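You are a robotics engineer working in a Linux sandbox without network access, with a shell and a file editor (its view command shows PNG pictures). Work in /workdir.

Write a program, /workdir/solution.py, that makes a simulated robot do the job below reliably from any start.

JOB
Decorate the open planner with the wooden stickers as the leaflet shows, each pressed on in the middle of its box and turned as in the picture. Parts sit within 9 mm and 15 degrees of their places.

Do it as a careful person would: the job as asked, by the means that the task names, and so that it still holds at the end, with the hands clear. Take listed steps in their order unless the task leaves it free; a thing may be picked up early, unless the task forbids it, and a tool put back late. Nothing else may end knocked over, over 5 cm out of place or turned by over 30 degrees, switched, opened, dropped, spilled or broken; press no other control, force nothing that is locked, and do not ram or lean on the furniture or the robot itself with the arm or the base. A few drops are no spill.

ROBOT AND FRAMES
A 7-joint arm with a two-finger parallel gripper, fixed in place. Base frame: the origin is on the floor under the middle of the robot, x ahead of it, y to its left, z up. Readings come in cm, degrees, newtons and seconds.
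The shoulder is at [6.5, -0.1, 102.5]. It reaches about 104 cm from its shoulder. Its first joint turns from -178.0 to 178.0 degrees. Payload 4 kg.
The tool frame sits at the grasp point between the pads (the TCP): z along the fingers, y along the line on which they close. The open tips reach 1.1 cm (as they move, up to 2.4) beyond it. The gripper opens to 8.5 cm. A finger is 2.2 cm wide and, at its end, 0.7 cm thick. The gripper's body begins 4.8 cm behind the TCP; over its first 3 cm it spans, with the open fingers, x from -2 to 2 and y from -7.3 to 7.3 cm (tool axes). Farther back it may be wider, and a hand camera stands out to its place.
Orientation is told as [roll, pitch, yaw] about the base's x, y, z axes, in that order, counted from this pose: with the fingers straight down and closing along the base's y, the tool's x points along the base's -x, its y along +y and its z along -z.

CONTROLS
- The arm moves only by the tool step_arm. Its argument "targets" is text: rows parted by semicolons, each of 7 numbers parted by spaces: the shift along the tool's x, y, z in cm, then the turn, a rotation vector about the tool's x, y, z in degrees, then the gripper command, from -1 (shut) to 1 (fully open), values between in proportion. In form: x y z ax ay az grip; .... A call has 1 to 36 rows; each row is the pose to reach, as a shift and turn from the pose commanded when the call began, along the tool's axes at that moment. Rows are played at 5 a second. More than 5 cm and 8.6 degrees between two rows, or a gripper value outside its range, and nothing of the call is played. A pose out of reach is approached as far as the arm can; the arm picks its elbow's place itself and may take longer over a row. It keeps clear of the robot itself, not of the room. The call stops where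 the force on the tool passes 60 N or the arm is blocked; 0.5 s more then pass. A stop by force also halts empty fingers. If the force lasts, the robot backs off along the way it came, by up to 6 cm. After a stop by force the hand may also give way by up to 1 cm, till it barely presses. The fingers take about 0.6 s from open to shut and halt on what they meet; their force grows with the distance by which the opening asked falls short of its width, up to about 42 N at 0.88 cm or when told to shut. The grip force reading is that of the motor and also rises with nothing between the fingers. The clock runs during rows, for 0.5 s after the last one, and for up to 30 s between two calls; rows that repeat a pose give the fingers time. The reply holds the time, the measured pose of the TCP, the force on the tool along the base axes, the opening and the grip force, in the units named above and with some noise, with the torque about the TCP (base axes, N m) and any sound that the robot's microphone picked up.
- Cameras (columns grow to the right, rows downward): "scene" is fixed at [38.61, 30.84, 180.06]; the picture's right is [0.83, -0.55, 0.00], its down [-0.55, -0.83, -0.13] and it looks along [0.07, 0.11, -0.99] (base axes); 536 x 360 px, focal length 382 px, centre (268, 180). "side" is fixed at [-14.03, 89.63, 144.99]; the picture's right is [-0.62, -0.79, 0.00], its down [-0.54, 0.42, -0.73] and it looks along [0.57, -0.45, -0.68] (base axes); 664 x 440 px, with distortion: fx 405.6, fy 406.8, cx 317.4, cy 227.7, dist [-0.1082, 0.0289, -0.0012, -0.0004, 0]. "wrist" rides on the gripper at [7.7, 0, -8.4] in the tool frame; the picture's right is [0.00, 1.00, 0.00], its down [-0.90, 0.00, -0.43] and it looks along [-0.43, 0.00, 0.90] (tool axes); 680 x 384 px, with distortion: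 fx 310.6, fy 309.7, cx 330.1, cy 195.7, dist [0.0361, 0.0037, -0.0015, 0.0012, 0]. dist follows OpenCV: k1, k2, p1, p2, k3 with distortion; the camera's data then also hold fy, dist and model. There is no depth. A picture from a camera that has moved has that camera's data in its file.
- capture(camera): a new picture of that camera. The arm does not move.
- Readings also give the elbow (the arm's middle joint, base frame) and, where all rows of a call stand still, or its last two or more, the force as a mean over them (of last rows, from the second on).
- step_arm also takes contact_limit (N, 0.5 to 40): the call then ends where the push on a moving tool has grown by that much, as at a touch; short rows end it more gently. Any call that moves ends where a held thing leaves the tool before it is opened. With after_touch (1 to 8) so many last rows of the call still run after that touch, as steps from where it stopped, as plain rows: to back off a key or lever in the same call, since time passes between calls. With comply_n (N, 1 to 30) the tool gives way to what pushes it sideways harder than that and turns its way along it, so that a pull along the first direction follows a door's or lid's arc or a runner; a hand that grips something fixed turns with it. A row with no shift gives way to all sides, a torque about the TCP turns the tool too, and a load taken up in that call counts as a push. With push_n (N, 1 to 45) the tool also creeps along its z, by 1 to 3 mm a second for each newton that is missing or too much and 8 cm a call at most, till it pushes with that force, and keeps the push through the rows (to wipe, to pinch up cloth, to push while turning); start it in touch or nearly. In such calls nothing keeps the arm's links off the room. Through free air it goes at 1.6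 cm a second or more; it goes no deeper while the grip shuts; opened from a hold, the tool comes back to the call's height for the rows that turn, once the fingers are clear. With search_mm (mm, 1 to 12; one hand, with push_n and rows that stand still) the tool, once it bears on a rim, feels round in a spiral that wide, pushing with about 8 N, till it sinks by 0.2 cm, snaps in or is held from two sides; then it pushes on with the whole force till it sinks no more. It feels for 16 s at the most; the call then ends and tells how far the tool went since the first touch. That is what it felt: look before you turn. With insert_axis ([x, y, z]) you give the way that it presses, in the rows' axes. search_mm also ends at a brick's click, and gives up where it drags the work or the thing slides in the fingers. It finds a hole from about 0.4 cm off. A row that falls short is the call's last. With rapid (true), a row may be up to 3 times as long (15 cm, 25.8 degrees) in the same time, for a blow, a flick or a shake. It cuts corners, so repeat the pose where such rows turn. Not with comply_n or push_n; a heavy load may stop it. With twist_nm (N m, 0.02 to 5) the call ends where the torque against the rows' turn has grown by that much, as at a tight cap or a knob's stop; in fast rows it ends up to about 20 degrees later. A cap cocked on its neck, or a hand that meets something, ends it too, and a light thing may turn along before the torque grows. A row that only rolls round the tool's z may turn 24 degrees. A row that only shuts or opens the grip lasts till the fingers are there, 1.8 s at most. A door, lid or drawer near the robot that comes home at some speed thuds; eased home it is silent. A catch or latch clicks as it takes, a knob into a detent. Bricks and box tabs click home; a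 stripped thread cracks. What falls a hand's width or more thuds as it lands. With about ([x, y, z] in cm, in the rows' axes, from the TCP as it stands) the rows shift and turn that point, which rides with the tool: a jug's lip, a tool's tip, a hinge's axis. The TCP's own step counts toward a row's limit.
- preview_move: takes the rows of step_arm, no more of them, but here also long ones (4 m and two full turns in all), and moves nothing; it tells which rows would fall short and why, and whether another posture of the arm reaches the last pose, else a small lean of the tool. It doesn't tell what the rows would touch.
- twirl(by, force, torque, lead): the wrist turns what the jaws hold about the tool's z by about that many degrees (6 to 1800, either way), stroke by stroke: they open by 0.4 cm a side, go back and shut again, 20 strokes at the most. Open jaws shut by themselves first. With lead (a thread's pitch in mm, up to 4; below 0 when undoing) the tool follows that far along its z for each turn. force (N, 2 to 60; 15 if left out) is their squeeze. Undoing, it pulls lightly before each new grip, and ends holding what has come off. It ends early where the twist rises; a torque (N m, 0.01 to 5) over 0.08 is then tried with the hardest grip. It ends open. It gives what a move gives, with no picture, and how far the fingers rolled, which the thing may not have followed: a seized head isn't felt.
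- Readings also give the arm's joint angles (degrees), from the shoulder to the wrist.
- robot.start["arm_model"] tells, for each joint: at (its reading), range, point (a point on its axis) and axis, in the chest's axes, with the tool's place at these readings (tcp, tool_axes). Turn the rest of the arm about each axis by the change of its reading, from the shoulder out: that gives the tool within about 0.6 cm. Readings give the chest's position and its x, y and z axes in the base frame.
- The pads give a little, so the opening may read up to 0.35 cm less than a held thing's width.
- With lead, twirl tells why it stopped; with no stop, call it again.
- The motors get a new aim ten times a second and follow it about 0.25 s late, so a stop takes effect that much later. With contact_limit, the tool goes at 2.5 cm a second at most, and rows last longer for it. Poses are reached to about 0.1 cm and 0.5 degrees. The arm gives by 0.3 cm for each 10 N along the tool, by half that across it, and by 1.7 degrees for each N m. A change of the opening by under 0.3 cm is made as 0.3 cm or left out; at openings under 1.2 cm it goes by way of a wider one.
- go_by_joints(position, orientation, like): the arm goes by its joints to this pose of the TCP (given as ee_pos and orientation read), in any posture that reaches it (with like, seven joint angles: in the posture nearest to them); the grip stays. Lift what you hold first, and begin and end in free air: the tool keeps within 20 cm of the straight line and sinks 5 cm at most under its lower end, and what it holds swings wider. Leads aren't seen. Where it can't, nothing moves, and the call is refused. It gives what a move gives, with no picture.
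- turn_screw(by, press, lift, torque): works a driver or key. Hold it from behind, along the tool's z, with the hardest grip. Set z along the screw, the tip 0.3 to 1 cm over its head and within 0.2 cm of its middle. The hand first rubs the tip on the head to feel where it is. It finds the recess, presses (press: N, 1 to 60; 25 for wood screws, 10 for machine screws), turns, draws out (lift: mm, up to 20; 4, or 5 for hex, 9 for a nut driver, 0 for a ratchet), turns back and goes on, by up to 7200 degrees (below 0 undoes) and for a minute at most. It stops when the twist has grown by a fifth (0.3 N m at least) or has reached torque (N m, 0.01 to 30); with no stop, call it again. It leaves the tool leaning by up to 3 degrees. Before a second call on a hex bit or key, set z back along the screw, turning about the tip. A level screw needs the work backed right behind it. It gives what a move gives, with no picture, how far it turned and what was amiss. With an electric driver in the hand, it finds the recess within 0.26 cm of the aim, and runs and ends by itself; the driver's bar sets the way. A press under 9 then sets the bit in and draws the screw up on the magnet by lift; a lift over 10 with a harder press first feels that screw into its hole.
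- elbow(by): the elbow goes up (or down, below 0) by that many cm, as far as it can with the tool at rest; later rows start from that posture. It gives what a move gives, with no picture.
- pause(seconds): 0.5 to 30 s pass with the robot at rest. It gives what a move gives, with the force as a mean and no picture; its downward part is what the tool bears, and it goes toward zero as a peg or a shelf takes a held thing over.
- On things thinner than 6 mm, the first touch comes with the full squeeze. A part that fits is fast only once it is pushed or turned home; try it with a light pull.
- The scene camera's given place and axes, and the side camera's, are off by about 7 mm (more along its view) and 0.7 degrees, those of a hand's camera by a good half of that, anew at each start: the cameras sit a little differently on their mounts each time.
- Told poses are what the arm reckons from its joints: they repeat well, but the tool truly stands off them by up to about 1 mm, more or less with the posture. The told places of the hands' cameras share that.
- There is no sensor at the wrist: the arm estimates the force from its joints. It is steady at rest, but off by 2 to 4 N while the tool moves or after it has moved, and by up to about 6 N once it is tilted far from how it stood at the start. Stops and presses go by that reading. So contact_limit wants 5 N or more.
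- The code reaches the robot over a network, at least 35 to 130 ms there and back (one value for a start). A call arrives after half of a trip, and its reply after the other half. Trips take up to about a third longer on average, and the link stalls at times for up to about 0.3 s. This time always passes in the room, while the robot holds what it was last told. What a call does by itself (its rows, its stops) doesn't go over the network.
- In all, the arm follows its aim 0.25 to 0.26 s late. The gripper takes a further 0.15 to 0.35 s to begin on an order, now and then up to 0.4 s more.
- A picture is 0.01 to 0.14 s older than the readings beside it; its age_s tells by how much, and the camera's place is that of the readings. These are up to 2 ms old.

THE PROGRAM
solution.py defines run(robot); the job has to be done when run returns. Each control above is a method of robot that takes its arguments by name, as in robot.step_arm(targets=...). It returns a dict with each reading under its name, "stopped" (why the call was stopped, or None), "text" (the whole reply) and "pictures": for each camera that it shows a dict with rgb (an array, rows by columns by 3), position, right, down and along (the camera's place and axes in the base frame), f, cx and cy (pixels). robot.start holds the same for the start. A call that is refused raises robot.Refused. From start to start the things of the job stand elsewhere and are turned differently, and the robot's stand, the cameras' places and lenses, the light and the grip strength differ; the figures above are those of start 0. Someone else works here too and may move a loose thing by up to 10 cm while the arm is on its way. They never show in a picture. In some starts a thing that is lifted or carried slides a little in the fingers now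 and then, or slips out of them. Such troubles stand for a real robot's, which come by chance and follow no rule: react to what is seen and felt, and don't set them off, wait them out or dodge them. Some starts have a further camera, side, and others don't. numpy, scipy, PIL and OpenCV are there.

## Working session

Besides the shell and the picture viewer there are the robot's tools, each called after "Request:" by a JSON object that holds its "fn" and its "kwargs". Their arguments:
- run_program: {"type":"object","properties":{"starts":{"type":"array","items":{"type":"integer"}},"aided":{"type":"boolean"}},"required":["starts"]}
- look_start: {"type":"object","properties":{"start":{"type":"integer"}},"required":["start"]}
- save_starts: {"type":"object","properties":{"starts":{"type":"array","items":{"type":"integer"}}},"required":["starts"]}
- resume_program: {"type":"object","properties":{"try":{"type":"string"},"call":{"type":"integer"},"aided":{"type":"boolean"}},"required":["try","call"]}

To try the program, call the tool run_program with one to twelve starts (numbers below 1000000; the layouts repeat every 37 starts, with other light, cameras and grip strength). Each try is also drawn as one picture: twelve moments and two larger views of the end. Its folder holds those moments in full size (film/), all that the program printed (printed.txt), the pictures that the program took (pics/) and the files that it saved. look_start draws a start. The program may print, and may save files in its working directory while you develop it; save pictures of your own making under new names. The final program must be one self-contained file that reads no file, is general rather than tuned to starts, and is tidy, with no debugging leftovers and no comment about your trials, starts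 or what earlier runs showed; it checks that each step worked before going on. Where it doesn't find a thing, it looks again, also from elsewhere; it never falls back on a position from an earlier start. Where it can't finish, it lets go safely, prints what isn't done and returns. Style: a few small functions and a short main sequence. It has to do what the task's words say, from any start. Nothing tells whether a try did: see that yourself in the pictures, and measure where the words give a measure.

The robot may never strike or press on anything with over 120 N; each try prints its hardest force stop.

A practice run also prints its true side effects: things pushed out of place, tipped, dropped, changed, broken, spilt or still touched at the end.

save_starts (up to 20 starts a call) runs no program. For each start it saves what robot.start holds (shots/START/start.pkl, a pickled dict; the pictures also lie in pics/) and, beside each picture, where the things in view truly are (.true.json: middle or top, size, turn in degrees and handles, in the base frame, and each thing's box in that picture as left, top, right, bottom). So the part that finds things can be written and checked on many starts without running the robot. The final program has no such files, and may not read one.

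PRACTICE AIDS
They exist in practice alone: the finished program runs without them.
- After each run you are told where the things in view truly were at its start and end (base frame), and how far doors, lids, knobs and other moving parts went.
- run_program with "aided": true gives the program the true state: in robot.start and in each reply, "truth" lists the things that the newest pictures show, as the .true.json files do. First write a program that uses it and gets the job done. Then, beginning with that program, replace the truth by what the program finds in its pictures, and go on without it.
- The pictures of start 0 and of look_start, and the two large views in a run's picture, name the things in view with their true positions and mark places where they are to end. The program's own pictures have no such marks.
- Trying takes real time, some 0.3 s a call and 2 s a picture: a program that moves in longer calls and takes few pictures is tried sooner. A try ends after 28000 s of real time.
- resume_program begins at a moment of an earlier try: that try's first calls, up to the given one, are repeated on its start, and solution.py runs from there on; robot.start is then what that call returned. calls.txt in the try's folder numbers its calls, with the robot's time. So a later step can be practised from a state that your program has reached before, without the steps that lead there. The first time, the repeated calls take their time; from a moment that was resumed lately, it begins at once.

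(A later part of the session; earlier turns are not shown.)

```bash
cd /workdir && wc -l main.py && sed -n 1,330p main.py
```

```text
893 main.py
"""Decorates the open planner with the wooden stickers as the leaflet shows.

The wrist camera finds the planner and the leaflet by their printed lines. The drawings on the leaflet tell what each
sticker looks like and where it goes. Each sticker is then picked, laid in its box, checked and pressed on.
Lengths are in cm, angles in degrees, forces in N.
"""
from itertools import product

import cv2
import numpy as np
from scipy.ndimage import binary_fill_holes, map_coordinates
from scipy.optimize import least_squares
from scipy.sparse.csgraph import dijkstra
from scipy.spatial import KDTree
from scipy.spatial.transform import Rotation

# The planner's print, about the middle of its spine. The leaflet shows the same, enlarged and on a slope.
COLUMNS, LEFT_ROWS, RIGHT_ROWS = (1.5, 6.45, 11.4), (-8.35, -3.15, 2.05), (-8.35, -4.35, -0.35, 3.65, 7.65)
LINES = np.reshape([[-x, LEFT_ROWS[0], -x, LEFT_ROWS[-1]] for x in COLUMNS]
                   + [[-COLUMNS[0], y, -COLUMNS[-1], y] for y in LEFT_ROWS + RIGHT_ROWS[-1:]]
                   + [[COLUMNS[0], y, COLUMNS[-1], y] for y in RIGHT_ROWS]
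                   + [[COLUMNS[1], RIGHT_ROWS[0], COLUMNS[1], RIGHT_ROWS[-1]]], (-1, 2, 2))
DISCS = np.reshape([[-1.1, y, 1.1, y] for y in np.linspace(-7.8, 7.8, 7)], (-1, 2, 2))
SPINE = np.array([[[0, -8.8], [0, 8.8]]])
LEAFLET_SCALE, LEAFLET_TILT = 1.42, 60

# Sizes, and heights over the page, whose own height is measured.
PLANNER, BOARD, DISC, THICKNESS = np.array([25.1, 19]), np.array([23, 16]), np.array([2.4, 0.4]), 0.45
RAIL_LENGTH, RAIL_WIDTH, RAIL_HEIGHT, RAIL_OFFSET = 22, 1.0, 1.0, 4.2
PAGE_GUESS, TABLE, RAIL_TOP, DISC_TOP, LEAFLET_MIDDLE, CARRY, HOVER = 75, -1.2, 0.6, 1.2, 11.2, 2.0, 7

# The hand: from the TCP to the fingertips, from these to the wrist, and from the wrist to the shoulder at most.
TIP, HAND, ARM = 2.33, 33.3, 72.8
FINGER_WIDTH, FINGER_THICKNESS, FULL_OPENING, MARGIN = 2.2, 0.7, 8.5, 0.25
UP, DOWNWARD, CLEAR_SIGHT = np.array([0, 0, 1.0]), np.diag([-1.0, 1, -1]), np.array([-0.26, 0, 0.966])

# Under load the arm gives upward and outward: the way in which it gives, and the force per cm.
GIVE, STIFFNESS = np.array([0.3, 0, 0.954]), 13

FIRM_PRESS, LIGHT_PRESS, SWEEP = 20, 9, 3
SOME_LINES, GOOD_LINES, GOOD_BOARD, GOOD_MATCH, GOOD_PLACE, GOOD_TURN, LEANING = 0.35, 0.7, 0.55, 0.7, 0.4, 7, 13


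class Trouble(Exception):
    """The job can't go on."""


# Geometry

def wrap(angle, period=360):
    return (angle + period / 2) % period - period / 2


def pose(x=0, y=0, z=0, yaw=0, tilt=0, roll=0, scale=1):
    """A 4 x 4 frame, turned about the vertical, then about its own x, then about its own z."""
    frame = np.eye(4)
    frame[:3, :3] = Rotation.from_euler('ZXZ', [yaw, tilt, roll], degrees=True).as_matrix() * scale
    frame[:3, 3] = x, y, z
    return frame


def origin(frame):
    return frame[:3, 3]


def placed(frame, point):
    return pose(*point - origin(frame)) @ frame


def yaw_of(frame):
    return np.degrees(np.arctan2(frame[1, 0], frame[0, 0]))


def tilt_of(frame):
    return np.degrees(np.arctan2(np.hypot(*frame[:2, 2]), frame[2, 2]))


def outof(frame, points):
    """Points given in the frame, as they lie outside it."""
    points = np.asarray(points, float)
    return points @ frame[:3, :points.shape[-1]].T + origin(frame)


def into(frame, points):
    return outof(np.linalg.inv(frame), points)


def sample(segments, count):
    """So many points along each segment."""
    return np.linspace(segments[:, 0], segments[:, 1], 2 * count + 1, axis=1)[:, 1::2].reshape(-1, 2)


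def resample(values, along, at):
    return np.column_stack([np.interp(at, along, column) for column in values.T])


def rim(corners, count=20):
    return sample(np.stack([corners, np.roll(corners, 1, axis=0)], axis=1), count)


def edge(frame, size):
    """Points round a rectangle."""
    return outof(frame, rim(np.array([[1, 1], [1, -1], [-1, -1], [-1, 1]]) * size / 2, int(3 * max(size))))


def depth_in(frame, size, points):
    """How far each of the points lies inside a rectangle; below 0 outside."""
    return (np.divide(size, 2) - abs(into(frame, points)[..., :2])).min(-1)


def crowding(obstacles, frame, size):
    """How deep obstacles that stand about as high as the frame reach into a rectangle there."""
    return depth_in(frame, size, obstacles[obstacles[:, 2] > frame[2, 3] - THICKNESS / 2]).max(initial=0)


def highest(obstacles, points, radius, floor):
    """For each point, the height of the highest obstacle within radius, or the floor."""
    return np.array([obstacles[near, 2].max(initial=floor) for near in KDTree(obstacles[:, :2]).query_ball_point(points, radius)])


def cheapest_path(points, costs, start, goal, stride):
    """The points on the cheapest way from start to goal; costs are per cm."""
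    tree = KDTree(points)
    strides = tree.sparse_distance_matrix(tree, stride).tocsr().multiply(costs)
    onward = dijkstra(strides, indices=tree.query(goal)[1], return_predecessors=True)[1]
    path = [tree.query(start)[1]]
    while onward[path[-1]] >= 0:
        path.append(onward[path[-1]])
    return np.vstack([start, points[path[1:-1]], goal])


def footprint(opening):
    """The room that the fingers need, with a margin."""
    return FINGER_WIDTH + 2 * MARGIN, opening + 2 * FINGER_THICKNESS + 2 * MARGIN


def best(results):
    return max(results, key=lambda result: result[0])


# Pictures

class View:
    """An undistorted picture with its camera. mount is the camera's shift and turn from where it is told to be."""

    def __init__(self, picture, mount):
        self.position, self.mount = np.array(picture['position']), mount
        self.axes = np.array([picture['right'], picture['down'], picture['along']])
        self.eye = self.position - mount[:3] @ self.axes
        self.lens = np.array([[picture['f'], 0, picture['cx']], [0, picture.get('fy', picture['f']), picture['cy']], [0, 0, 1]])
        maps = cv2.initUndistortRectifyMap(self.lens, np.array(picture.get('dist', np.zeros(5))), None, self.lens,
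                                           picture['rgb'].shape[1::-1], cv2.CV_32FC1)
        self.rgb = cv2.remap(picture['rgb'], *maps, cv2.INTER_CUBIC).astype(np.float32)
        grey = self.rgb.mean(2, keepdims=True)
        self.colour = cv2.GaussianBlur(grey + 4 * (self.rgb - grey), (0, 0), 0.6)
        self.wood = cv2.GaussianBlur((self.rgb[..., 0] - self.rgb[..., 2]) / (grey[..., 0] + 40), (0, 0), 1.5)
        grey = cv2.GaussianBlur(grey, (0, 0), 0.7) + 1
        paper = cv2.morphologyEx(grey, cv2.MORPH_CLOSE, np.ones((7, 7)))
        self.lit = paper > 0.4 * np.percentile(paper, 90)
        self.ink = (1 - grey / paper) * self.lit

    def homography(self, frame, mount=None):
        mount = self.mount if mount is None else mount
        axes = Rotation.from_rotvec(mount[3:], degrees=True).as_matrix() @ self.axes
        return self.lens @ np.column_stack([axes @ frame[:3, :2], axes @ (origin(frame) - self.position) + mount[:3]])

    def pixels(self, frame, points, mount=None):
        homography = self.homography(frame, mount)
        rays = points @ homography[:, :2].T + homography[:, 2]
        return rays[..., :2] / np.maximum(rays[..., 2:], 1e-3)

    def flatten(self, image, frame, size, res):
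        """What the image shows on the frame's plane, at res pixels to the cm."""
        width, height = (round(length * res) for length in size)
        grid = np.array([[1, 0, -(width - 1) / 2], [0, -1, (height - 1) / 2], [0, 0, res]]) / res
        return cv2.warpPerspective(image, self.homography(frame) @ grid, (width, height),
                                   flags=cv2.INTER_LINEAR | cv2.WARP_INVERSE_MAP)


class Pattern:
    """A flat picture to look for, with the mask of what counts in it and the contrast that is mere noise."""

    def __init__(self, image, mask, res, noise):
        self.mask, self.res, self.noise = mask.astype(np.float32), res, noise
        image = np.atleast_3d(image)
        self.kernel = ((image - image[mask].mean(0)) * mask[..., None]).astype(np.float32)
        self.kernel /= np.linalg.norm(self.kernel)

    def match(self, view, image, frame, leeway):
        """The best correlation within leeway of the frame, and the frame shifted there."""
        size = np.array(self.mask.shape[::-1]) / self.res + np.multiply(leeway, 2)
        flat, count = np.atleast_3d(view.flatten(image, frame, size, self.res)), self.mask.sum()

        def sums(values, kernel=self.mask):
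            return cv2.matchTemplate(values, kernel, cv2.TM_CCORR)
        spread = sums(np.sum(flat ** 2, 2)) - sum(sums(channel) ** 2 for channel in cv2.split(flat)) / count
        scores = sums(flat, self.kernel) / np.sqrt(np.maximum(spread, 0) + count * self.noise ** 2)
        _, score, _, (column, row) = cv2.minMaxLoc(scores)
        return score, frame @ pose(crest(scores[row], column) / self.res, -crest(scores[:, column], row) / self.res)


def crest(values, peak):
    """Where the values peak, between their samples, counted from the middle one."""
    before, top, after = np.pad(values, 1, 'reflect')[peak:peak + 3]
    return peak + (after - before) / (4 * top - 2 * before - 2 * after + 1e-6) - (len(values) - 1) / 2


def draw(segments, size, res):
    drawing = np.zeros([round(length * res) for length in size[::-1]], np.float32)
    for start, end in np.round((segments * [1, -1] + np.divide(size, 2)) * res - 0.5).astype(int):
        cv2.line(drawing, start, end, 1)
    return drawing


def line_guesses(view, frames, leeway):
    """The likeliest places of the planner's print near these trial frames."""
    drawing = draw(np.concatenate([LINES, DISCS, SPINE]), (25, 19), 16)
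    drawing = cv2.resize(drawing, None, fx=0.25, fy=0.25, interpolation=cv2.INTER_AREA)
    pattern = Pattern(cv2.GaussianBlur(drawing, (0, 0), 0.8), cv2.dilate(drawing, np.ones((5, 5))) > 0, 4, 0.01)
    ink = cv2.GaussianBlur(np.minimum(view.ink, 0.12), (0, 0), 1.5)
    matches = sorted((pattern.match(view, ink, frame, leeway) for frame in frames), key=lambda match: -match[0])
    return [frame for _, frame in matches[:10]]


def trace_lines(view, frame, mount, reach, least):
    """Seeks ink across the printed lines, up to reach away. Gives the share that has some, of what is in sight or of
    least; those points; the ink's pixels; and for each the cm across the line per pixel."""
    points = sample(LINES, 20)
    normals = np.repeat(np.sign(LINES[:, 1] - LINES[:, 0])[:, ::-1], 20, axis=0)
    steps = np.linspace(-1, 1, 31)
    tracks = view.pixels(frame, points[:, None] + normals[:, None] * reach * steps[:, None], mount)
    ink = map_coordinates(view.ink, tracks.T[::-1], order=1).T
    peak = np.arange(len(points)), (ink * (1 - 0.6 * steps ** 2)).argmax(1)
    seen = map_coordinates(view.lit, tracks[:, 15].T[::-1], order=0)
    good = seen & (ink[peak] - ink[:, [0, -1]].min(1) > 0.04) & (abs(steps[peak[1]]) < 0.65)
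    across = (tracks[:, -1] - tracks[:, 0])[good]
    return (good.sum() / max(seen.sum(), least * len(points)), points[good], tracks[peak][good],
            across * 2 * reach / np.sum(across ** 2, 1, keepdims=True))


def adjust(views, traces, model, values, guess, firmness, slack):
    """The values at which the lines, placed by model(values) -> (frame, mount), lie on the traced ink.
    firmness holds each value to its guess."""
    def errors(trial):
        frame, mount = model(trial)
        return np.concatenate([np.sum((view.pixels(frame, points, mount) - ink) * across, 1)
                               for view, (_, points, ink, across) in zip(views, traces)] + [(trial - guess) * firmness])
    return least_squares(errors, values, loss='cauchy', f_scale=slack, max_nfev=20).x


def fit_lines(view, model, guess, firmness, least=0.8):
    """Fits the frame model(values) to the view. Gives the share of the lines that agree, and the frame."""
    values = guess
    for reach in (0.8, 0.6, 0.4, 0.25, 0.2):
        trace = trace_lines(view, model(values), None, reach, least)
        if trace[0] < 0.2:
            break
        values = adjust([view], [trace], lambda v: (model(v), None), values, guess, firmness, reach / 4)
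    return trace[0], model(values)


def fit_planner(view, guess, least=0.8):
    return fit_lines(view, lambda v: pose(*v), [*origin(guess), yaw_of(guess)], [0, 0, 0.1, 0], least)


def fit_leaflet(view, guess):
    return fit_lines(view, lambda v: pose(*v, LEAFLET_SCALE), [*origin(guess), yaw_of(guess), LEAFLET_TILT, 0], [0, 0, 0, 0, 0.1, 0.1])


def find_planner(view, near):
    frames = [pose(*near, yaw) for yaw in range(0, 360, 3)]
    return best(fit_planner(view, guess) for guess in line_guesses(view, frames, 25))


def find_leaflet(view, height):
    camera = pose(*view.eye[:2], height, np.degrees(np.arctan2(-view.axes[2, 0], view.axes[2, 1])))
    frames = [camera @ pose(0, distance, 0, turn, LEAFLET_TILT, 0, LEAFLET_SCALE)
              for turn in range(-40, 41, 4) for distance in np.arange(20, 75, 1.2)]
    return best(fit_leaflet(view, guess) for guess in line_guesses(view, frames, (18, 1.5)))


def find_board(view, guess, leeway, turns, res=4):
    """A sticker board is a rectangle of wood with other colours round it."""
    image = np.pad(np.ones(BOARD[::-1] * res), 2 * res)
    pattern = Pattern(image, image >= 0, res, 0.04)
    return best(pattern.match(view, view.wood, guess @ pose(yaw=turn), leeway) for turn in turns)


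def read_drawings(view, leaflet, res=20):
    """For each sticker drawn on the leaflet, its place on the planner and its mask about that place."""
    size = np.array([24.4, 18])
    flat = cv2.GaussianBlur(view.flatten(view.rgb, leaflet, size, res), (0, 0), 0.6) + 1
    paper = cv2.morphologyEx(cv2.medianBlur(flat, 5), cv2.MORPH_CLOSE, np.ones((4 * res, 4 * res)))
    dark = (1 - flat / cv2.blur(paper, (res, res))).max(2)
    dark -= np.median(dark)
    lines = draw(LINES, size, res)
    marks = (dark > 0.4 * np.median(dark[lines > 0])) & (cv2.dilate(lines, np.ones((7, 7))) == 0)
    marks[:, abs(np.arange(marks.shape[1]) / res - size[0] / 2) < COLUMNS[0]] = False
    marks = cv2.morphologyEx(marks.astype(np.uint8), cv2.MORPH_CLOSE, np.ones((3, 3)))
    for contour in cv2.findContours(marks, cv2.RETR_EXTERNAL, cv2.CHAIN_APPROX_NONE)[0]:
        mask = cv2.drawContours(np.zeros_like(marks), [contour], 0, 1, cv2.FILLED)
        mask = cv2.morphologyEx(mask, cv2.MORPH_CLOSE, cv2.getStructuringElement(cv2.MORPH_ELLIPSE, (9, 9)))
        mask = cv2.morphologyEx(binary_fill_holes(mask).astype(np.uint8), cv2.MORPH_OPEN, np.ones((3, 3)))
        x, y, width, height = cv2.boundingRect(mask)
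        if 1.5 * res < min(width, height) and max(width, height) < 4.8 * res and mask.sum() > 0.3 * width * height:
            place = pose((x + width / 2) / res - size[0] / 2, size[1] / 2 - (y + height / 2) / res)
            yield place, mask[y:y + height, x:x + width], res


class Sticker:
    """What the leaflet tells of a sticker, and where it was last seen: frame is the middle of its face."""

    def __init__(self, view, leaflet, place, mask, res):
        self.place, self.frame, self.pressed = place, None, False
        size = np.array(mask.shape[::-1]) / res
        self.patterns = []
        for pattern_res in (8, 16):
            image = view.flatten(view.colour, leaflet @ place, size, pattern_res)
            inner = cv2.erode(mask, cv2.getStructuringElement(cv2.MORPH_ELLIPSE, (5, 5)), borderValue=0)
            inner = cv2.resize(inner * 255, image.shape[1::-1], interpolation=cv2.INTER_AREA) > 127
            self.patterns.append(Pattern(image, inner, pattern_res, 5))
        hull = cv2.convexHull(cv2.findNonZero(cv2.erode(mask, np.ones((3, 3)), borderValue=0)))[:, 0]
        self.outline = rim(((hull + 0.5) / res - size / 2) * [1, -1])

    def __str__(self):
        return 'the sticker for the box at ({:.0f}, {:.0f}) cm on the planner'.format(*origin(self.place))

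    def grasps(self):
        """Frames of the hand in the sticker's, each with the width there and a cost that is low for a square, central hold."""
        for angle in range(0, 360, 5):
```

```bash
cd /workdir && sed -n 330,640p main.py
```

```text
        for angle in range(0, 360, 5):
            x, y = into(pose(yaw=angle), self.outline)[:, :2].T
            width, near, far = np.ptp(y), x[y < y.min() + 0.07], x[y > y.max() - 0.07]
            held = np.clip(near.mean(), far.min(), far.max())
            held = np.clip(held, near.min(), near.max()), held
            skew = max(near.min() - far.max(), far.min() - near.max(), -0.4) / width
            for middle in np.clip([0, -0.5, 0.5], max(held) - 0.6, min(held) + 0.6):
                yield pose(yaw=angle) @ pose(middle, (y.min() + y.max()) / 2), width, 3 * skew + 0.2 * width + 0.5 * abs(middle)

    def refine(self, view, guess, leeway=0.4, most_turn=12):
        return best(self.patterns[1].match(view, view.colour, guess @ pose(yaw=turn), leeway)
                    for turn in np.arange(-most_turn, most_turn + 1, 1.5))

    def find(self, view, guess, leeway):
        """The best match at any turn; of turns that fit about equally, the one nearest to the guess."""
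        rough = best(self.patterns[0].match(view, view.colour, guess @ pose(yaw=turn), leeway) for turn in range(0, 360, 10))[1]
        anyhow, near = self.refine(view, rough), self.refine(view, placed(guess, origin(rough)), most_turn=36)
        return near if near[0] > anyhow[0] - 0.05 else anyhow

    def tip_to_fit(self, views, frame):
        """The score and frame of the sticker in these views, tipped step by step for as long as it then fits better."""
        def fit(trial):
            matches = [self.refine(view, trial, 0.3, 3) for view in views]
            return np.mean([score for score, _ in matches]), matches[-1][1]
        match = fit(frame)
        while (tipped := best(fit(match[1] @ pose(yaw=way, tilt=9, roll=-way)) for way in range(0, 360, 45)))[0] > match[0] + 0.008:
            match = tipped
        return match


class Board:
    """A sticker board: where it was last seen, and how far the robot has slid it."""

    def __init__(self, frame):
        self.frame, self.slid = frame, np.zeros(3)

    @property
    def rails(self):
        return [self.frame @ pose(0, side * RAIL_OFFSET, RAIL_HEIGHT) for side in (-1, 1)]


# The arm

class Arm:
    """Moves the point between the fingertips. The tool has a turn about its axis and a lean away from the shoulder."""

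    def __init__(self, robot):
        self.robot, self.state, self.opening, self.mount = robot, robot.start, FULL_OPENING, np.zeros(6)
        self.shoulder = np.add(robot.start['chest position'], [*robot.start['arm_model']['point'][0][:2], 0])
        self.camera = (robot.start['pictures']['wrist']['position'] - self.tip) @ self.axes

    @property
    def axes(self):
        return Rotation.from_euler('xyz', self.state['orientation'], degrees=True).as_matrix() @ DOWNWARD

    @property
    def tip(self):
        return self.state['ee_pos'] + TIP * self.axes[:, 2]

    @property
    def frame(self):
        """The frame at the fingertips, with z back up the fingers."""
        return np.vstack([np.column_stack([self.axes @ DOWNWARD, self.tip]), [0, 0, 0, 1]])

    @property
    def holding(self):
        return self.opening == 0 and self.state['opening'] > 0.5

    def bearing(self, point):
        x, y, _ = np.transpose(point - self.shoulder)
        return np.degrees(np.arctan2(y, x))

    def facing(self, point):
        """A level frame at the point, with x away from the shoulder."""
        return pose(*point, self.bearing(point))

    def turn_for(self, frame):
        return wrap(yaw_of(frame) - self.bearing(origin(frame)) + 180)

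    def attitude(self, point, turn, lean):
        return Rotation.from_euler('ZYZ', np.transpose([self.bearing(point), -lean, turn - 180]), degrees=True).as_matrix() @ DOWNWARD

    def spare(self, point, lean=0):
        """How much farther the arm could stretch when at this point."""
        return ARM - np.linalg.norm(point - HAND * self.attitude(point, 0, lean)[:, 2] - self.shoulder)

    def least_lean(self, point):
        return next((lean for lean in np.arange(0, 60, 0.5) if self.spare(point, lean) >= 0), 60)

    def play(self, rows, **options):
        """Plays rows of shift and rotation; tells whether they ran to their end."""
        grip = min(2 * self.opening / FULL_OPENING - 1, 1)
        targets = '; '.join(' '.join(f'{value:.3f}' for value in (*row, grip)) for row in rows)
        self.state = self.robot.step_arm(targets=targets, **options)
        return not self.state['stopped']

    def move(self, points, turn=None, lean=None):
        """Goes to a point, or through several, leaning no more than it must unless told to; tells whether it got there."""
        path, axes = np.vstack([self.tip, points]), self.axes
        lean_now = np.degrees(np.arctan2(self.facing(path[0])[:3, 0] @ axes[:, 2], -axes[2, 2]))
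        turn_now = -yaw_of(self.attitude(path[0], 0, lean_now).T @ axes)
        turn, lean = turn_now if turn is None else turn, self.least_lean(path[-1]) if lean is None else lean
        along = np.append(0, np.cumsum(np.linalg.norm(np.diff(path, axis=0), axis=1)))
        path = resample(path, along, np.linspace(0, along[-1], 200))
        attitudes = self.attitude(path, *np.linspace([turn_now, lean_now], [turn, lean], 200).T)
        rows = np.column_stack([(path - TIP * attitudes[:, :, 2] - self.state['ee_pos']) @ axes,
                                Rotation.from_matrix(axes.T @ attitudes).as_rotvec(degrees=True)])
        rows[0] = 0
        steps = np.linalg.norm(np.diff(rows, axis=0).reshape(-1, 2, 3), axis=2) / [1.5 if self.holding else 3.8, 7.5]
        along = np.append(0, np.cumsum(steps.max(1)))
        ticks = np.linspace(0, along[-1], int(along[-1]) + 2)[1:]
        if not self.play(resample(rows, along, ticks[:20])):
            return False
        if len(ticks) > 20 and (np.linalg.norm(self.tip - path[0]) > 1 or not np.allclose(self.axes, axes, atol=0.1)):
            return self.move(path[along > ticks[19]], turn, lean)
        return np.linalg.norm(self.tip - path[-1]) < 0.8

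    def shift(self, way, step, **options):
        """Shifts the tool without turning it, by step cm a row."""
        shares = np.linspace(0, 1, int(np.linalg.norm(way) / step) + 2)[1:]
        return self.play([[*share * way @ self.axes, 0, 0, 0] for share in shares], **options)

    def touch(self, depth):
        """Sinks by at most depth; tells whether it met something."""
        return not self.shift(-depth * UP, 0.12, contact_limit=6)

    def push(self, force, opening=0):
        """Pushes on what it touches, against the way the arm gives so that it doesn't drag; gives the force felt."""
        self.opening = opening
        self.play(np.zeros((10, 6)), push_n=force, insert_axis=(-self.facing(self.tip)[:3, :3] @ GIVE @ self.axes).tolist())
        return self.state['force'][2]

    def ease_off(self):
        self.shift(self.facing(self.tip)[:3, :3] @ GIVE * (self.state['force'][2] / STIFFNESS + 0.6), 0.35)

    def set_opening(self, opening):
        self.opening = opening
        self.play(np.zeros((3, 6)))

    def look(self):
        return View(self.robot.capture(camera='wrist')['pictures']['wrist'], self.mount)

    def look_at(self, point, distance, turn=0, lean=0):
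        """A picture with the point in the middle of what the fingers leave clear."""
        for lean in range(lean, 80, 2):
            tip = point
            for _ in range(4):
                tip = point - self.attitude(tip, turn, lean) @ (CLEAR_SIGHT * distance + self.camera)
            if self.spare(tip, lean) >= 0:
                break
        self.move(tip, turn, lean)
        return self.look()


# The job

class Job:
    """What is known of the things on the table, and the steps of the work."""

    def __init__(self, robot):
        self.arm, self.stickers, self.boards, self.leaflet = Arm(robot), [], [], None
        scene = View(robot.start['pictures']['scene'], np.zeros(6))
        middle = scene.eye + scene.axes[2] * (PAGE_GUESS - scene.eye[2]) / scene.axes[2, 2]
        self.planner = self.arm.facing(middle) @ pose(10)

    def level(self, point, height):
        """The point, at a height over the page."""
        return np.array([*point[:2], self.planner[2, 3] + height])

    def rise(self, height):
        climb = self.level(self.arm.tip, height)[2] - self.arm.tip[2]
        return climb < 0.2 or self.arm.move(self.level(self.arm.tip, height))

    def around(self, point, offsets):
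        """Points of the table near this one: so far away from the robot, and so far to its left."""
        return outof(self.arm.facing(self.level(point, 0)), offsets)

    def look_over(self, frame):
        """A picture from above, lengthwise along the frame's x."""
        return self.arm.look_at(origin(frame), 27, wrap(self.arm.turn_for(frame) + 90, 180))

    def seek_planner(self, offsets=((0, 0), (10, 0), (5, 24), (5, -24), (-15, 0), (24, 0))):
        """Looks for the planner round where it was last seen, and gives a close view of it."""
        self.rise(HOVER)
        self.arm.set_opening(FULL_OPENING)
        for point in self.around(origin(self.planner), offsets):
            share, frame = find_planner(self.arm.look_at(point, 44, lean=15), point)
            if share < SOME_LINES:
                continue
            view = self.look_over(frame)
            share, frame = find_planner(view, origin(frame))
            if share > GOOD_LINES:
                self.planner = pose(*self.level(origin(frame), 0), yaw_of(frame))
                return view
        raise Trouble('the planner was not found')

    def follow_planner(self, view):
        """Corrects the planner's place by a close view; tells whether that shows it about where it was."""
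        share, frame = fit_planner(view, self.planner, least=0.25)
        seen = share > GOOD_LINES and np.linalg.norm(origin(frame) - origin(self.planner)) < 0.8
        if seen:
            self.planner = pose(*self.level(origin(frame), 0), yaw_of(frame))
        return seen

    def calibrate(self):
        """Measures the wrist camera's mounting and the page's height by looking at the planner from several sides."""
        for _ in range(3):
            self.seek_planner()
            views = [self.arm.look_at(origin(self.planner), *way) for way in ((29, 110, 0), (29, -110, 0), (29, 0, 0), (33, 0, 42))]
            traces = [trace_lines(view, find_planner(view, origin(self.planner))[1], None, 0.25, 0.8) for view in views]
            guess = [*origin(self.planner), yaw_of(self.planner), *self.arm.mount]
            values = adjust(views, traces, lambda v: (pose(*v[:4]), v[4:]), guess, guess, [0] * 4 + [0.1] * 6, 0.2)
            if all(trace_lines(view, pose(*values[:4]), values[4:], 0.2, 0.8)[0] > GOOD_LINES for view in views):
                self.planner, self.arm.mount = pose(*values[:4]), values[4:]
                return
        raise Trouble('the wrist camera could not be calibrated')

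    def read_leaflet(self):
        for point in self.around(origin(self.planner), ((22, 0), (18, 22), (18, -22), (5, 35), (5, -35))):
            point = self.level(point, LEAFLET_MIDDLE)
            share, frame = find_leaflet(self.arm.look_at(point, 46, lean=62), point[2])
            if share < SOME_LINES:
                continue
            view = self.arm.look_at(outof(frame, [0, -0.6]), 34, lean=65)
            share, self.leaflet = fit_leaflet(view, frame)
            if share > GOOD_LINES:
                drawings = sorted(read_drawings(view, self.leaflet), key=lambda drawing: abs(origin(drawing[0])[0]))
                self.stickers = [Sticker(view, self.leaflet, *drawing) for drawing in drawings]
            if self.stickers:
                return
        raise Trouble('the leaflet could not be read')

    def recognise(self, view, sticker, guess, leeway):
        """Where the view shows this sticker, unless that spot looks more like another one, or is on the hand or the leaflet."""
        score, frame = best(sticker.find(view, pose(*self.level(origin(guess), height + THICKNESS), yaw_of(guess)), leeway)
                            for height in (RAIL_TOP, TABLE / 2))
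        if score < GOOD_MATCH + 0.1:
            score, frame = sticker.tip_to_fit([view], frame)
        row, fingertips = (view.pixels(at, np.zeros(2))[1] for at in (frame, self.arm.frame))
        if score < GOOD_MATCH or row > fingertips or into(self.leaflet, origin(frame))[2] < 0:
            return None
        return None if any(other.find(view, frame, 0.6)[0] > score for other in self.stickers if other is not sticker) else frame

    def board_at(self, point):
        return next((board for board in self.boards if depth_in(board.frame, BOARD, point) > 0), None)

    def riders(self, board):
        return [sticker for sticker in self.stickers if sticker.frame is not None and self.board_at(origin(sticker.frame)) is board]

    def relocate(self, board, frame):
        for sticker in self.riders(board):
            sticker.frame = frame @ np.linalg.inv(board.frame) @ sticker.frame
        board.frame = frame

    def see_board(self, point):
        """Looks for a board near the point, then at it from close by. Gives the board, if there is one."""
        self.rise(HOVER)
        self.arm.set_opening(FULL_OPENING)
        guess = self.arm.facing(self.level(point, RAIL_TOP - RAIL_HEIGHT))
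        score, frame = find_board(self.arm.look_at(origin(guess), 40, lean=10), guess, 16, range(-180, 0, 3))
        if score > GOOD_BOARD - 0.1:
            score, frame = find_board(self.look_over(frame), frame, 6, np.arange(-15, 16, 1.5))
        if score < GOOD_BOARD:
            return None
        board = next((board for board in self.boards if np.linalg.norm(origin(board.frame) - origin(frame)) < 14), None)
        if board is None:
            self.boards.append(board := Board(frame))
        self.relocate(board, frame @ pose(yaw=180 * round((yaw_of(board.frame) - yaw_of(frame)) / 180)))
        return board

    def scan(self, first):
        """Yields close views of the table, each with the frame it is taken of: these points, the boards, and all round."""
        rest = self.around(origin(self.planner), ((-4, -29), (-4, 29), (0, 0), (-14, -42), (-14, 42), (8, -24), (8, 24), (-15, 0)))
        for count, point in enumerate([*first, *rest]):
            board = self.see_board(point)
            middle = self.arm.facing(point) @ pose(yaw=-90) if board is None or count < len(first) else board.frame
            yield self.look_over(middle), middle

    def survey(self):
        for view, middle in self.scan([]):
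            for sticker in self.stickers:
                if sticker.frame is None:
                    sticker.frame = self.recognise(view, sticker, middle, 16)
            if all(sticker.frame is not None for sticker in self.stickers):
                return

    def locate(self, sticker):
        """Sights the sticker from two places, which also gives its height. Gives the view from right above it."""
        arm, views, frames = self.arm, [], [sticker.frame]
        for aside in (7, 0):
            above = self.level(origin(frames[-1]), HOVER)
            across = arm.attitude(above, arm.turn_for(arm.frame), 0)[:, 1]
            self.rise(CARRY)
            arm.move(above - np.copysign(aside, across @ (above - arm.shoulder)) * across)
            views.append(arm.look())
            frames.append(self.recognise(views[-1], sticker, frames[-1], 4))
            if frames[-1] is None:
                return None
        frames = frames[1:]
        for _ in range(2):
            eyes = [view.eye for view in views]
            rays = [(origin(frame) - eye) / (frame[2, 3] - eye[2]) for frame, eye in zip(frames, eyes)]
            feet = [eye - ray * eye[2] for eye, ray in zip(eyes, rays)]
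            height = (feet[1] - feet[0]) @ (rays[0] - rays[1]) / np.sum((rays[0] - rays[1]) ** 2)
            frames = [sticker.refine(view, placed(frame, foot + ray * height))[1] for view, frame, foot, ray in zip(views, frames, feet, rays)]
        if np.linalg.norm(origin(frames[0]) - origin(frames[1])) > 0.35 or not TABLE - 0.3 < height - self.planner[2, 3] < CARRY + 0.5:
            return None
        frame = best(sticker.tip_to_fit(views, frame) for frame in frames)[1]
        sticker.frame = frame if tilt_of(frame) > LEANING else pose(*origin(frame), yaw_of(frame))
        return views[1]
```

```bash
cd /workdir && sed -n 640,960p main.py
```

```text
    def seek(self, sticker):
        """Locates the sticker where it was last seen, or else wherever a scan shows it. Gives the view from above it."""
        last = sticker.frame
        if last is not None and (view := self.locate(sticker)):
            return view
        for view, middle in self.scan([] if last is None else [self.level(origin(last), 0)]):
            sticker.frame = self.recognise(view, sticker, middle if last is None else placed(last, origin(middle)), 16)
            if sticker.frame is not None and (view := self.locate(sticker)):
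                return view
        sticker.frame = None

    def obstacles(self, sticker):
        """Points on the upper edges of everything on the table but this sticker."""
        points = [edge(self.planner, PLANNER)] + [edge(self.planner @ pose(*disc.mean(0), DISC_TOP), DISC) for disc in DISCS]
        for board in self.boards:
            points += [edge(board.frame, BOARD)] + [edge(rail, (RAIL_LENGTH, RAIL_WIDTH)) for rail in board.rails]
        for other in self.stickers:
            if other is not sticker and other.frame is not None:
                on_rail = pose(*self.level(origin(other.frame), RAIL_TOP), yaw_of(other.frame))
                points.append(outof((self.planner @ other.place if other.pressed else on_rail) @ pose(z=THICKNESS), other.outline[::4]))
        return np.concatenate(points)

    def plan_grasp(self, sticker):
        """The hand's frame in the sticker's, and the width there. The pads must hold it squarely, both fingertips must
        rest on what it lies on, and there must be room for the fingers and the wrist's turn, here and in its box."""
        choices, obstacles = [], self.obstacles(sticker)
        rails = [rail for board in self.boards for rail in board.rails
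                 if np.all(abs(into(rail, origin(sticker.frame)) - THICKNESS * UP) < [RAIL_LENGTH / 2, 1.5, 0.4])]
        for grasp, width, cost in sticker.grasps():
            for frame in (sticker.frame, self.planner @ sticker.place @ pose(z=THICKNESS)):
                turn = abs(self.arm.turn_for(frame @ grasp))
                cost += 4 * crowding(obstacles, frame @ grasp, footprint(width + 1.2)) + turn / 1000 + max(0, turn - 140) / 10
            for rail in rails:
                for side in (-1, 1):
                    pad = outof(sticker.frame @ grasp, [[end * FINGER_WIDTH / 2, side * (width + 1.2) / 2] for end in (-1, 1)])
                    across = into(pose(*origin(sticker.frame), yaw_of(rail)), pad)[:, 1]
                    cost += 5 * max(0, 0.6 - np.ptp(np.clip(across, -RAIL_WIDTH / 2, RAIL_WIDTH / 2)))
            if crowding(obstacles, sticker.frame @ grasp, footprint(width + 1.2)) < MARGIN / 2:
                choices.append((-cost, grasp, width))
        return best(choices)[1:] if choices else None

    def pick(self, sticker, grasp, width):
        """Grips the sticker with the fingertips level with its underside, clear of the glue; tells whether it has it."""
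        arm, hand = self.arm, sticker.frame @ grasp
        floor = origin(hand) - THICKNESS * UP
        arm.set_opening(width + 1.2)
        if not (arm.move(self.level(floor, CARRY + 0.5), arm.turn_for(hand)) and arm.move(floor + 0.8 * UP, arm.turn_for(hand))):
            return False
        if not arm.touch(1.5) or not -0.55 < arm.tip[2] - floor[2] < 0.32:
            return False
        arm.set_opening(0)
        if abs(arm.state['opening'] - width) > 0.7:
            arm.set_opening(width + 1.2)
            return False
        arm.shift(0.6 * UP, 0.3)
        return arm.holding

    def carry(self, sticker, grasp):
        """Takes the held sticker over its box: low, and over flat ground as far as can be, so that a slip does no harm."""
        arm, obstacles, hand = self.arm, self.obstacles(sticker), self.planner @ sticker.place @ grasp
        ends, table, page = np.array([arm.tip, origin(hand)])[:, :2], self.level(arm.tip, TABLE)[2], self.planner[2, 3]
        grid = ends.mean(0) + np.array(list(product(np.arange(-45, 45, 1.2), repeat=2)))
        too_far = np.linalg.norm(grid - arm.shoulder[:2], axis=1) > np.linalg.norm(ends - arm.shoulder[:2], axis=1).max() + 1.5
        path = cheapest_path(grid, 1 + 4 * (highest(obstacles, grid, 1.8, table) - table) + 20 * too_far, *ends, 1.8)
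        clearance = 0.55 + 2 * np.sin(np.radians(arm.least_lean(origin(hand))))
        path = np.column_stack([path, highest(obstacles, path, 4, page) + clearance])
        if path[0, 2] < arm.tip[2] + 0.2 or arm.move(path[0]):
            arm.move(path[1:], arm.turn_for(hand))
        return arm.holding

    def set_down(self):
        self.arm.touch(min(self.arm.tip[2] - self.level(self.arm.tip, TABLE - 0.3)[2], 4))
        self.arm.set_opening(self.arm.state['opening'] + 1)

    def lay(self, sticker, grasp):
        """Carries the sticker to its box, looks how it sits in the fingers, and sets it down there."""
        arm = self.arm
        if self.carry(sticker, grasp):
            view, fingers = arm.look(), arm.frame @ pose(z=THICKNESS)
            score, held = sticker.find(view, fingers @ np.linalg.inv(grasp), 1.2)
            if score > 0.4:
                grasp = np.linalg.inv(held) @ fingers
            self.follow_planner(view)
            if self.carry(sticker, grasp):
                self.set_down()
        sticker.frame = pose(*arm.tip, yaw_of(arm.frame)) @ np.linalg.inv(grasp)
        arm.shift(CARRY * UP, 0.8)

    def in_place(self, sticker, leniency=1):
        error = np.linalg.inv(self.planner @ sticker.place) @ sticker.frame
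        return np.hypot(*error[:2, 3]) < GOOD_PLACE * leniency and abs(yaw_of(error)) < GOOD_TURN * leniency

    def plan_sweep(self, sticker):
        """The hand's frame behind the sticker, and the way from there. The shut fingertips must catch its rim and pass over
        everything else, and nothing may stand in the sticker's way. Downhill is best."""
        choices, obstacles, outline = [], self.obstacles(sticker), outof(sticker.frame, sticker.outline)
        ground, tips = outline[:, 2].min() - THICKNESS, np.array([FINGER_WIDTH, 2 * FINGER_THICKNESS])
        for heading, aside, turn in product(range(0, 360, 15), (0, -0.4, 0.4), (90, 0)):
            lane, (length, width) = pose(*origin(sticker.frame)[:2], 0, heading) @ pose(0, aside), np.roll(tips, turn // 90)
            x, y, z = into(lane, outline).T
            back = np.where(abs(y) < width / 2, x, np.inf).argmin()
            start = x[back] - length / 2 - 0.4
            passed = depth_in(lane @ pose(start + SWEEP / 2), (SWEEP + length + 0.4, width + 0.4), obstacles) > 0
            height = obstacles[passed, 2].max(initial=ground) + 0.15
            ahead = lane @ pose((x.max() + SWEEP) / 2, (y.min() + y.max()) / 2, ground + THICKNESS)
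            merit = 4 * min(z[back] - height, 0.3) - crowding(obstacles, ahead, (x.max() + SWEEP, np.ptp(y) + 0.5))
            merit += sticker.frame[:3, 2] @ lane[:3, 0] + 0.2 * width - 0.3 * abs(aside)
            choices.append((merit, lane @ pose(start, 0, height, turn), SWEEP * lane[:3, 0]))
        return best(choices)[1:]

    def sweep(self, sticker):
        """Pushes a sticker that leans on something or is hemmed in to where it lies flat and free."""
        arm, (hand, way) = self.arm, self.plan_sweep(sticker)
        start, turn = origin(hand), wrap(arm.turn_for(hand), 180)
        arm.set_opening(0)
        if arm.move(self.level(start, CARRY + 1), turn) and arm.move(start + 0.7 * UP, turn):
            arm.shift((0.15 if arm.touch(1.2) else 0.5) * UP, 0.5)
            arm.shift(way, 0.3, contact_limit=8)
            sticker.frame = pose(*way / 2) @ sticker.frame
        arm.shift(CARRY * UP, 0.8)

    def meet(self, sticker):
        """Sets the fingertips on the sticker in its box; tells whether they met something of its thickness."""
        arm, top = self.arm, self.level(origin(sticker.frame), THICKNESS)
        return arm.move(top + 0.8 * UP) and arm.touch(1.3) and abs(arm.tip[2] - top[2]) < 0.3

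    def press(self, sticker):
        """Presses the sticker on with the shut fingertips, firmly and then lightly; tells whether it took the force."""
        self.arm.set_opening(0)
        for force in (FIRM_PRESS, LIGHT_PRESS):
            felt = self.arm.push(force) if self.meet(sticker) else 0
            self.arm.ease_off()
            if felt < force - 5:
                return False
        return True

    def stays(self, sticker):
        """Looks whether the pressed sticker is still in its box. One that has come away with the fingertips is put back,
        and they are spread on it, which parts them from it; it then needs pressing again."""
        arm, guess = self.arm, placed(sticker.frame, self.level(origin(sticker.frame), THICKNESS))
        for wipes in range(5):
            self.rise(HOVER)
            score, frame = sticker.refine(arm.look(), guess, 1)
            if score > GOOD_MATCH:
                sticker.frame = frame
                return wipes == 0 and self.in_place(sticker, 1.6)
            arm.set_opening(0)
            if not self.meet(sticker):
                break
            arm.push(FIRM_PRESS)
            arm.push(FIRM_PRESS, opening=1.3)
            arm.ease_off()
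        return False

    def slide(self, board, way):
        """Takes the board by a free stretch of rail and slides it, with the stickers on it."""
        arm, obstacles = self.arm, self.obstacles(None)
        spots = [rail @ pose(x, 0, THICKNESS) for x in np.arange(-8, 8.1, 0.5) for rail in board.rails]
        spot = max(spots, key=lambda spot: min(arm.spare(origin(spot)), arm.spare(origin(spot) + way), 1)
                   - 20 * crowding(obstacles, spot, footprint(4)) - 0.05 * np.linalg.norm(origin(spot) - origin(board.frame)))
        grip, turn = self.level(origin(spot), RAIL_TOP - 0.5), wrap(arm.turn_for(spot), 180)
        lean = max(arm.least_lean(grip), arm.least_lean(grip + way))
        arm.set_opening(RAIL_WIDTH + 2.6)
        if arm.move(self.level(grip, CARRY + 1), turn) and arm.move(grip + 1.2 * UP, turn, lean) and not arm.touch(1.2):
            arm.set_opening(0)
            start = arm.tip
            if abs(arm.state['opening'] - RAIL_WIDTH) < 0.5:
                arm.shift(way, 0.8)
            slid = pose(*(arm.tip - start)[:2])
            self.relocate(board, slid @ board.frame)
            board.slid += origin(slid)
            arm.set_opening(RAIL_WIDTH + 1.5)
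        arm.shift(CARRY * UP, 1)

    def draw_nearer(self, board):
        """Slides the board the shortest way that brings its stickers within upright reach and keeps it off the planner."""
        if self.see_board(origin(board.frame)) is not board:
            return
        outline, outward = edge(board.frame, BOARD + [1, 0]), self.arm.facing(origin(board.frame))
        for length in np.arange(1, 14, 0.5):
            for angle in sorted(range(-70, 71, 5), key=abs):
                way = -length * (outward @ pose(yaw=angle))[:3, 0]
                if (all(self.arm.spare(origin(sticker.frame) + way) > 0.8 for sticker in self.riders(board))
                        and all(depth_in(self.planner, PLANNER, outline + way * share).max() < -0.5 for share in (0.5, 1))):
                    return self.slide(board, way)

    def put_back(self, board):
        for _ in range(3):
            if np.linalg.norm(board.slid) > 1.5 and self.see_board(origin(board.frame)) is board:
                self.slide(board, -board.slid)

    def apply(self, sticker):
        """Looks, and does the next thing that the sticker needs, till it is pressed on."""
        misses = 0
        for _ in range(14):
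            view = self.seek(sticker)
            if view is None:
                return
            board = self.board_at(origin(sticker.frame))
            if board is None and depth_in(self.planner, PLANNER, origin(sticker.frame)) > 0 and not self.follow_planner(view):
                self.seek_planner()
            if self.in_place(sticker):
                pressed = self.press(sticker)
                sticker.pressed = self.stays(sticker) and pressed
                if sticker.pressed:
                    return
            elif board is not None and self.arm.spare(origin(sticker.frame)) < 0:
                self.draw_nearer(board)
            elif tilt_of(sticker.frame) > LEANING or misses == 2 or (plan := self.plan_grasp(sticker)) is None:
                self.sweep(sticker)
                misses = 0
            elif self.pick(sticker, *plan):
                self.lay(sticker, plan[0])
            else:
                misses += 1

    def inspect(self):
        """Checks from above that each pressed sticker lies in its box; one that has left it is no longer taken as pressed."""
        view = self.seek_planner()
        for sticker in self.stickers:
            if sticker.pressed:
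                score, sticker.frame = sticker.find(view, self.planner @ sticker.place @ pose(z=THICKNESS), 1.5)
                sticker.pressed = score > 0.6 and self.in_place(sticker, 2)

    def withdraw(self):
        """Sets down whatever is held and lifts the open hand clear."""
        if self.arm.holding:
            self.set_down()
        self.rise(2 * HOVER)
        self.arm.set_opening(FULL_OPENING)


def run(robot):
    job = Job(robot)
    try:
        job.calibrate()
        job.read_leaflet()
        job.survey()
        for _ in range(3):
            for sticker in job.stickers:
                if not sticker.pressed:
                    job.apply(sticker)
            for board in job.boards:
                job.put_back(board)
            job.inspect()
            if all(sticker.pressed for sticker in job.stickers):
                break
    except (Trouble, robot.Refused) as reason:
        print('The job is not done:', reason)
    job.withdraw()
    for sticker in job.stickers:
        if not sticker.pressed:
            print(f'Not done: {sticker} is not pressed on in its place.')
```

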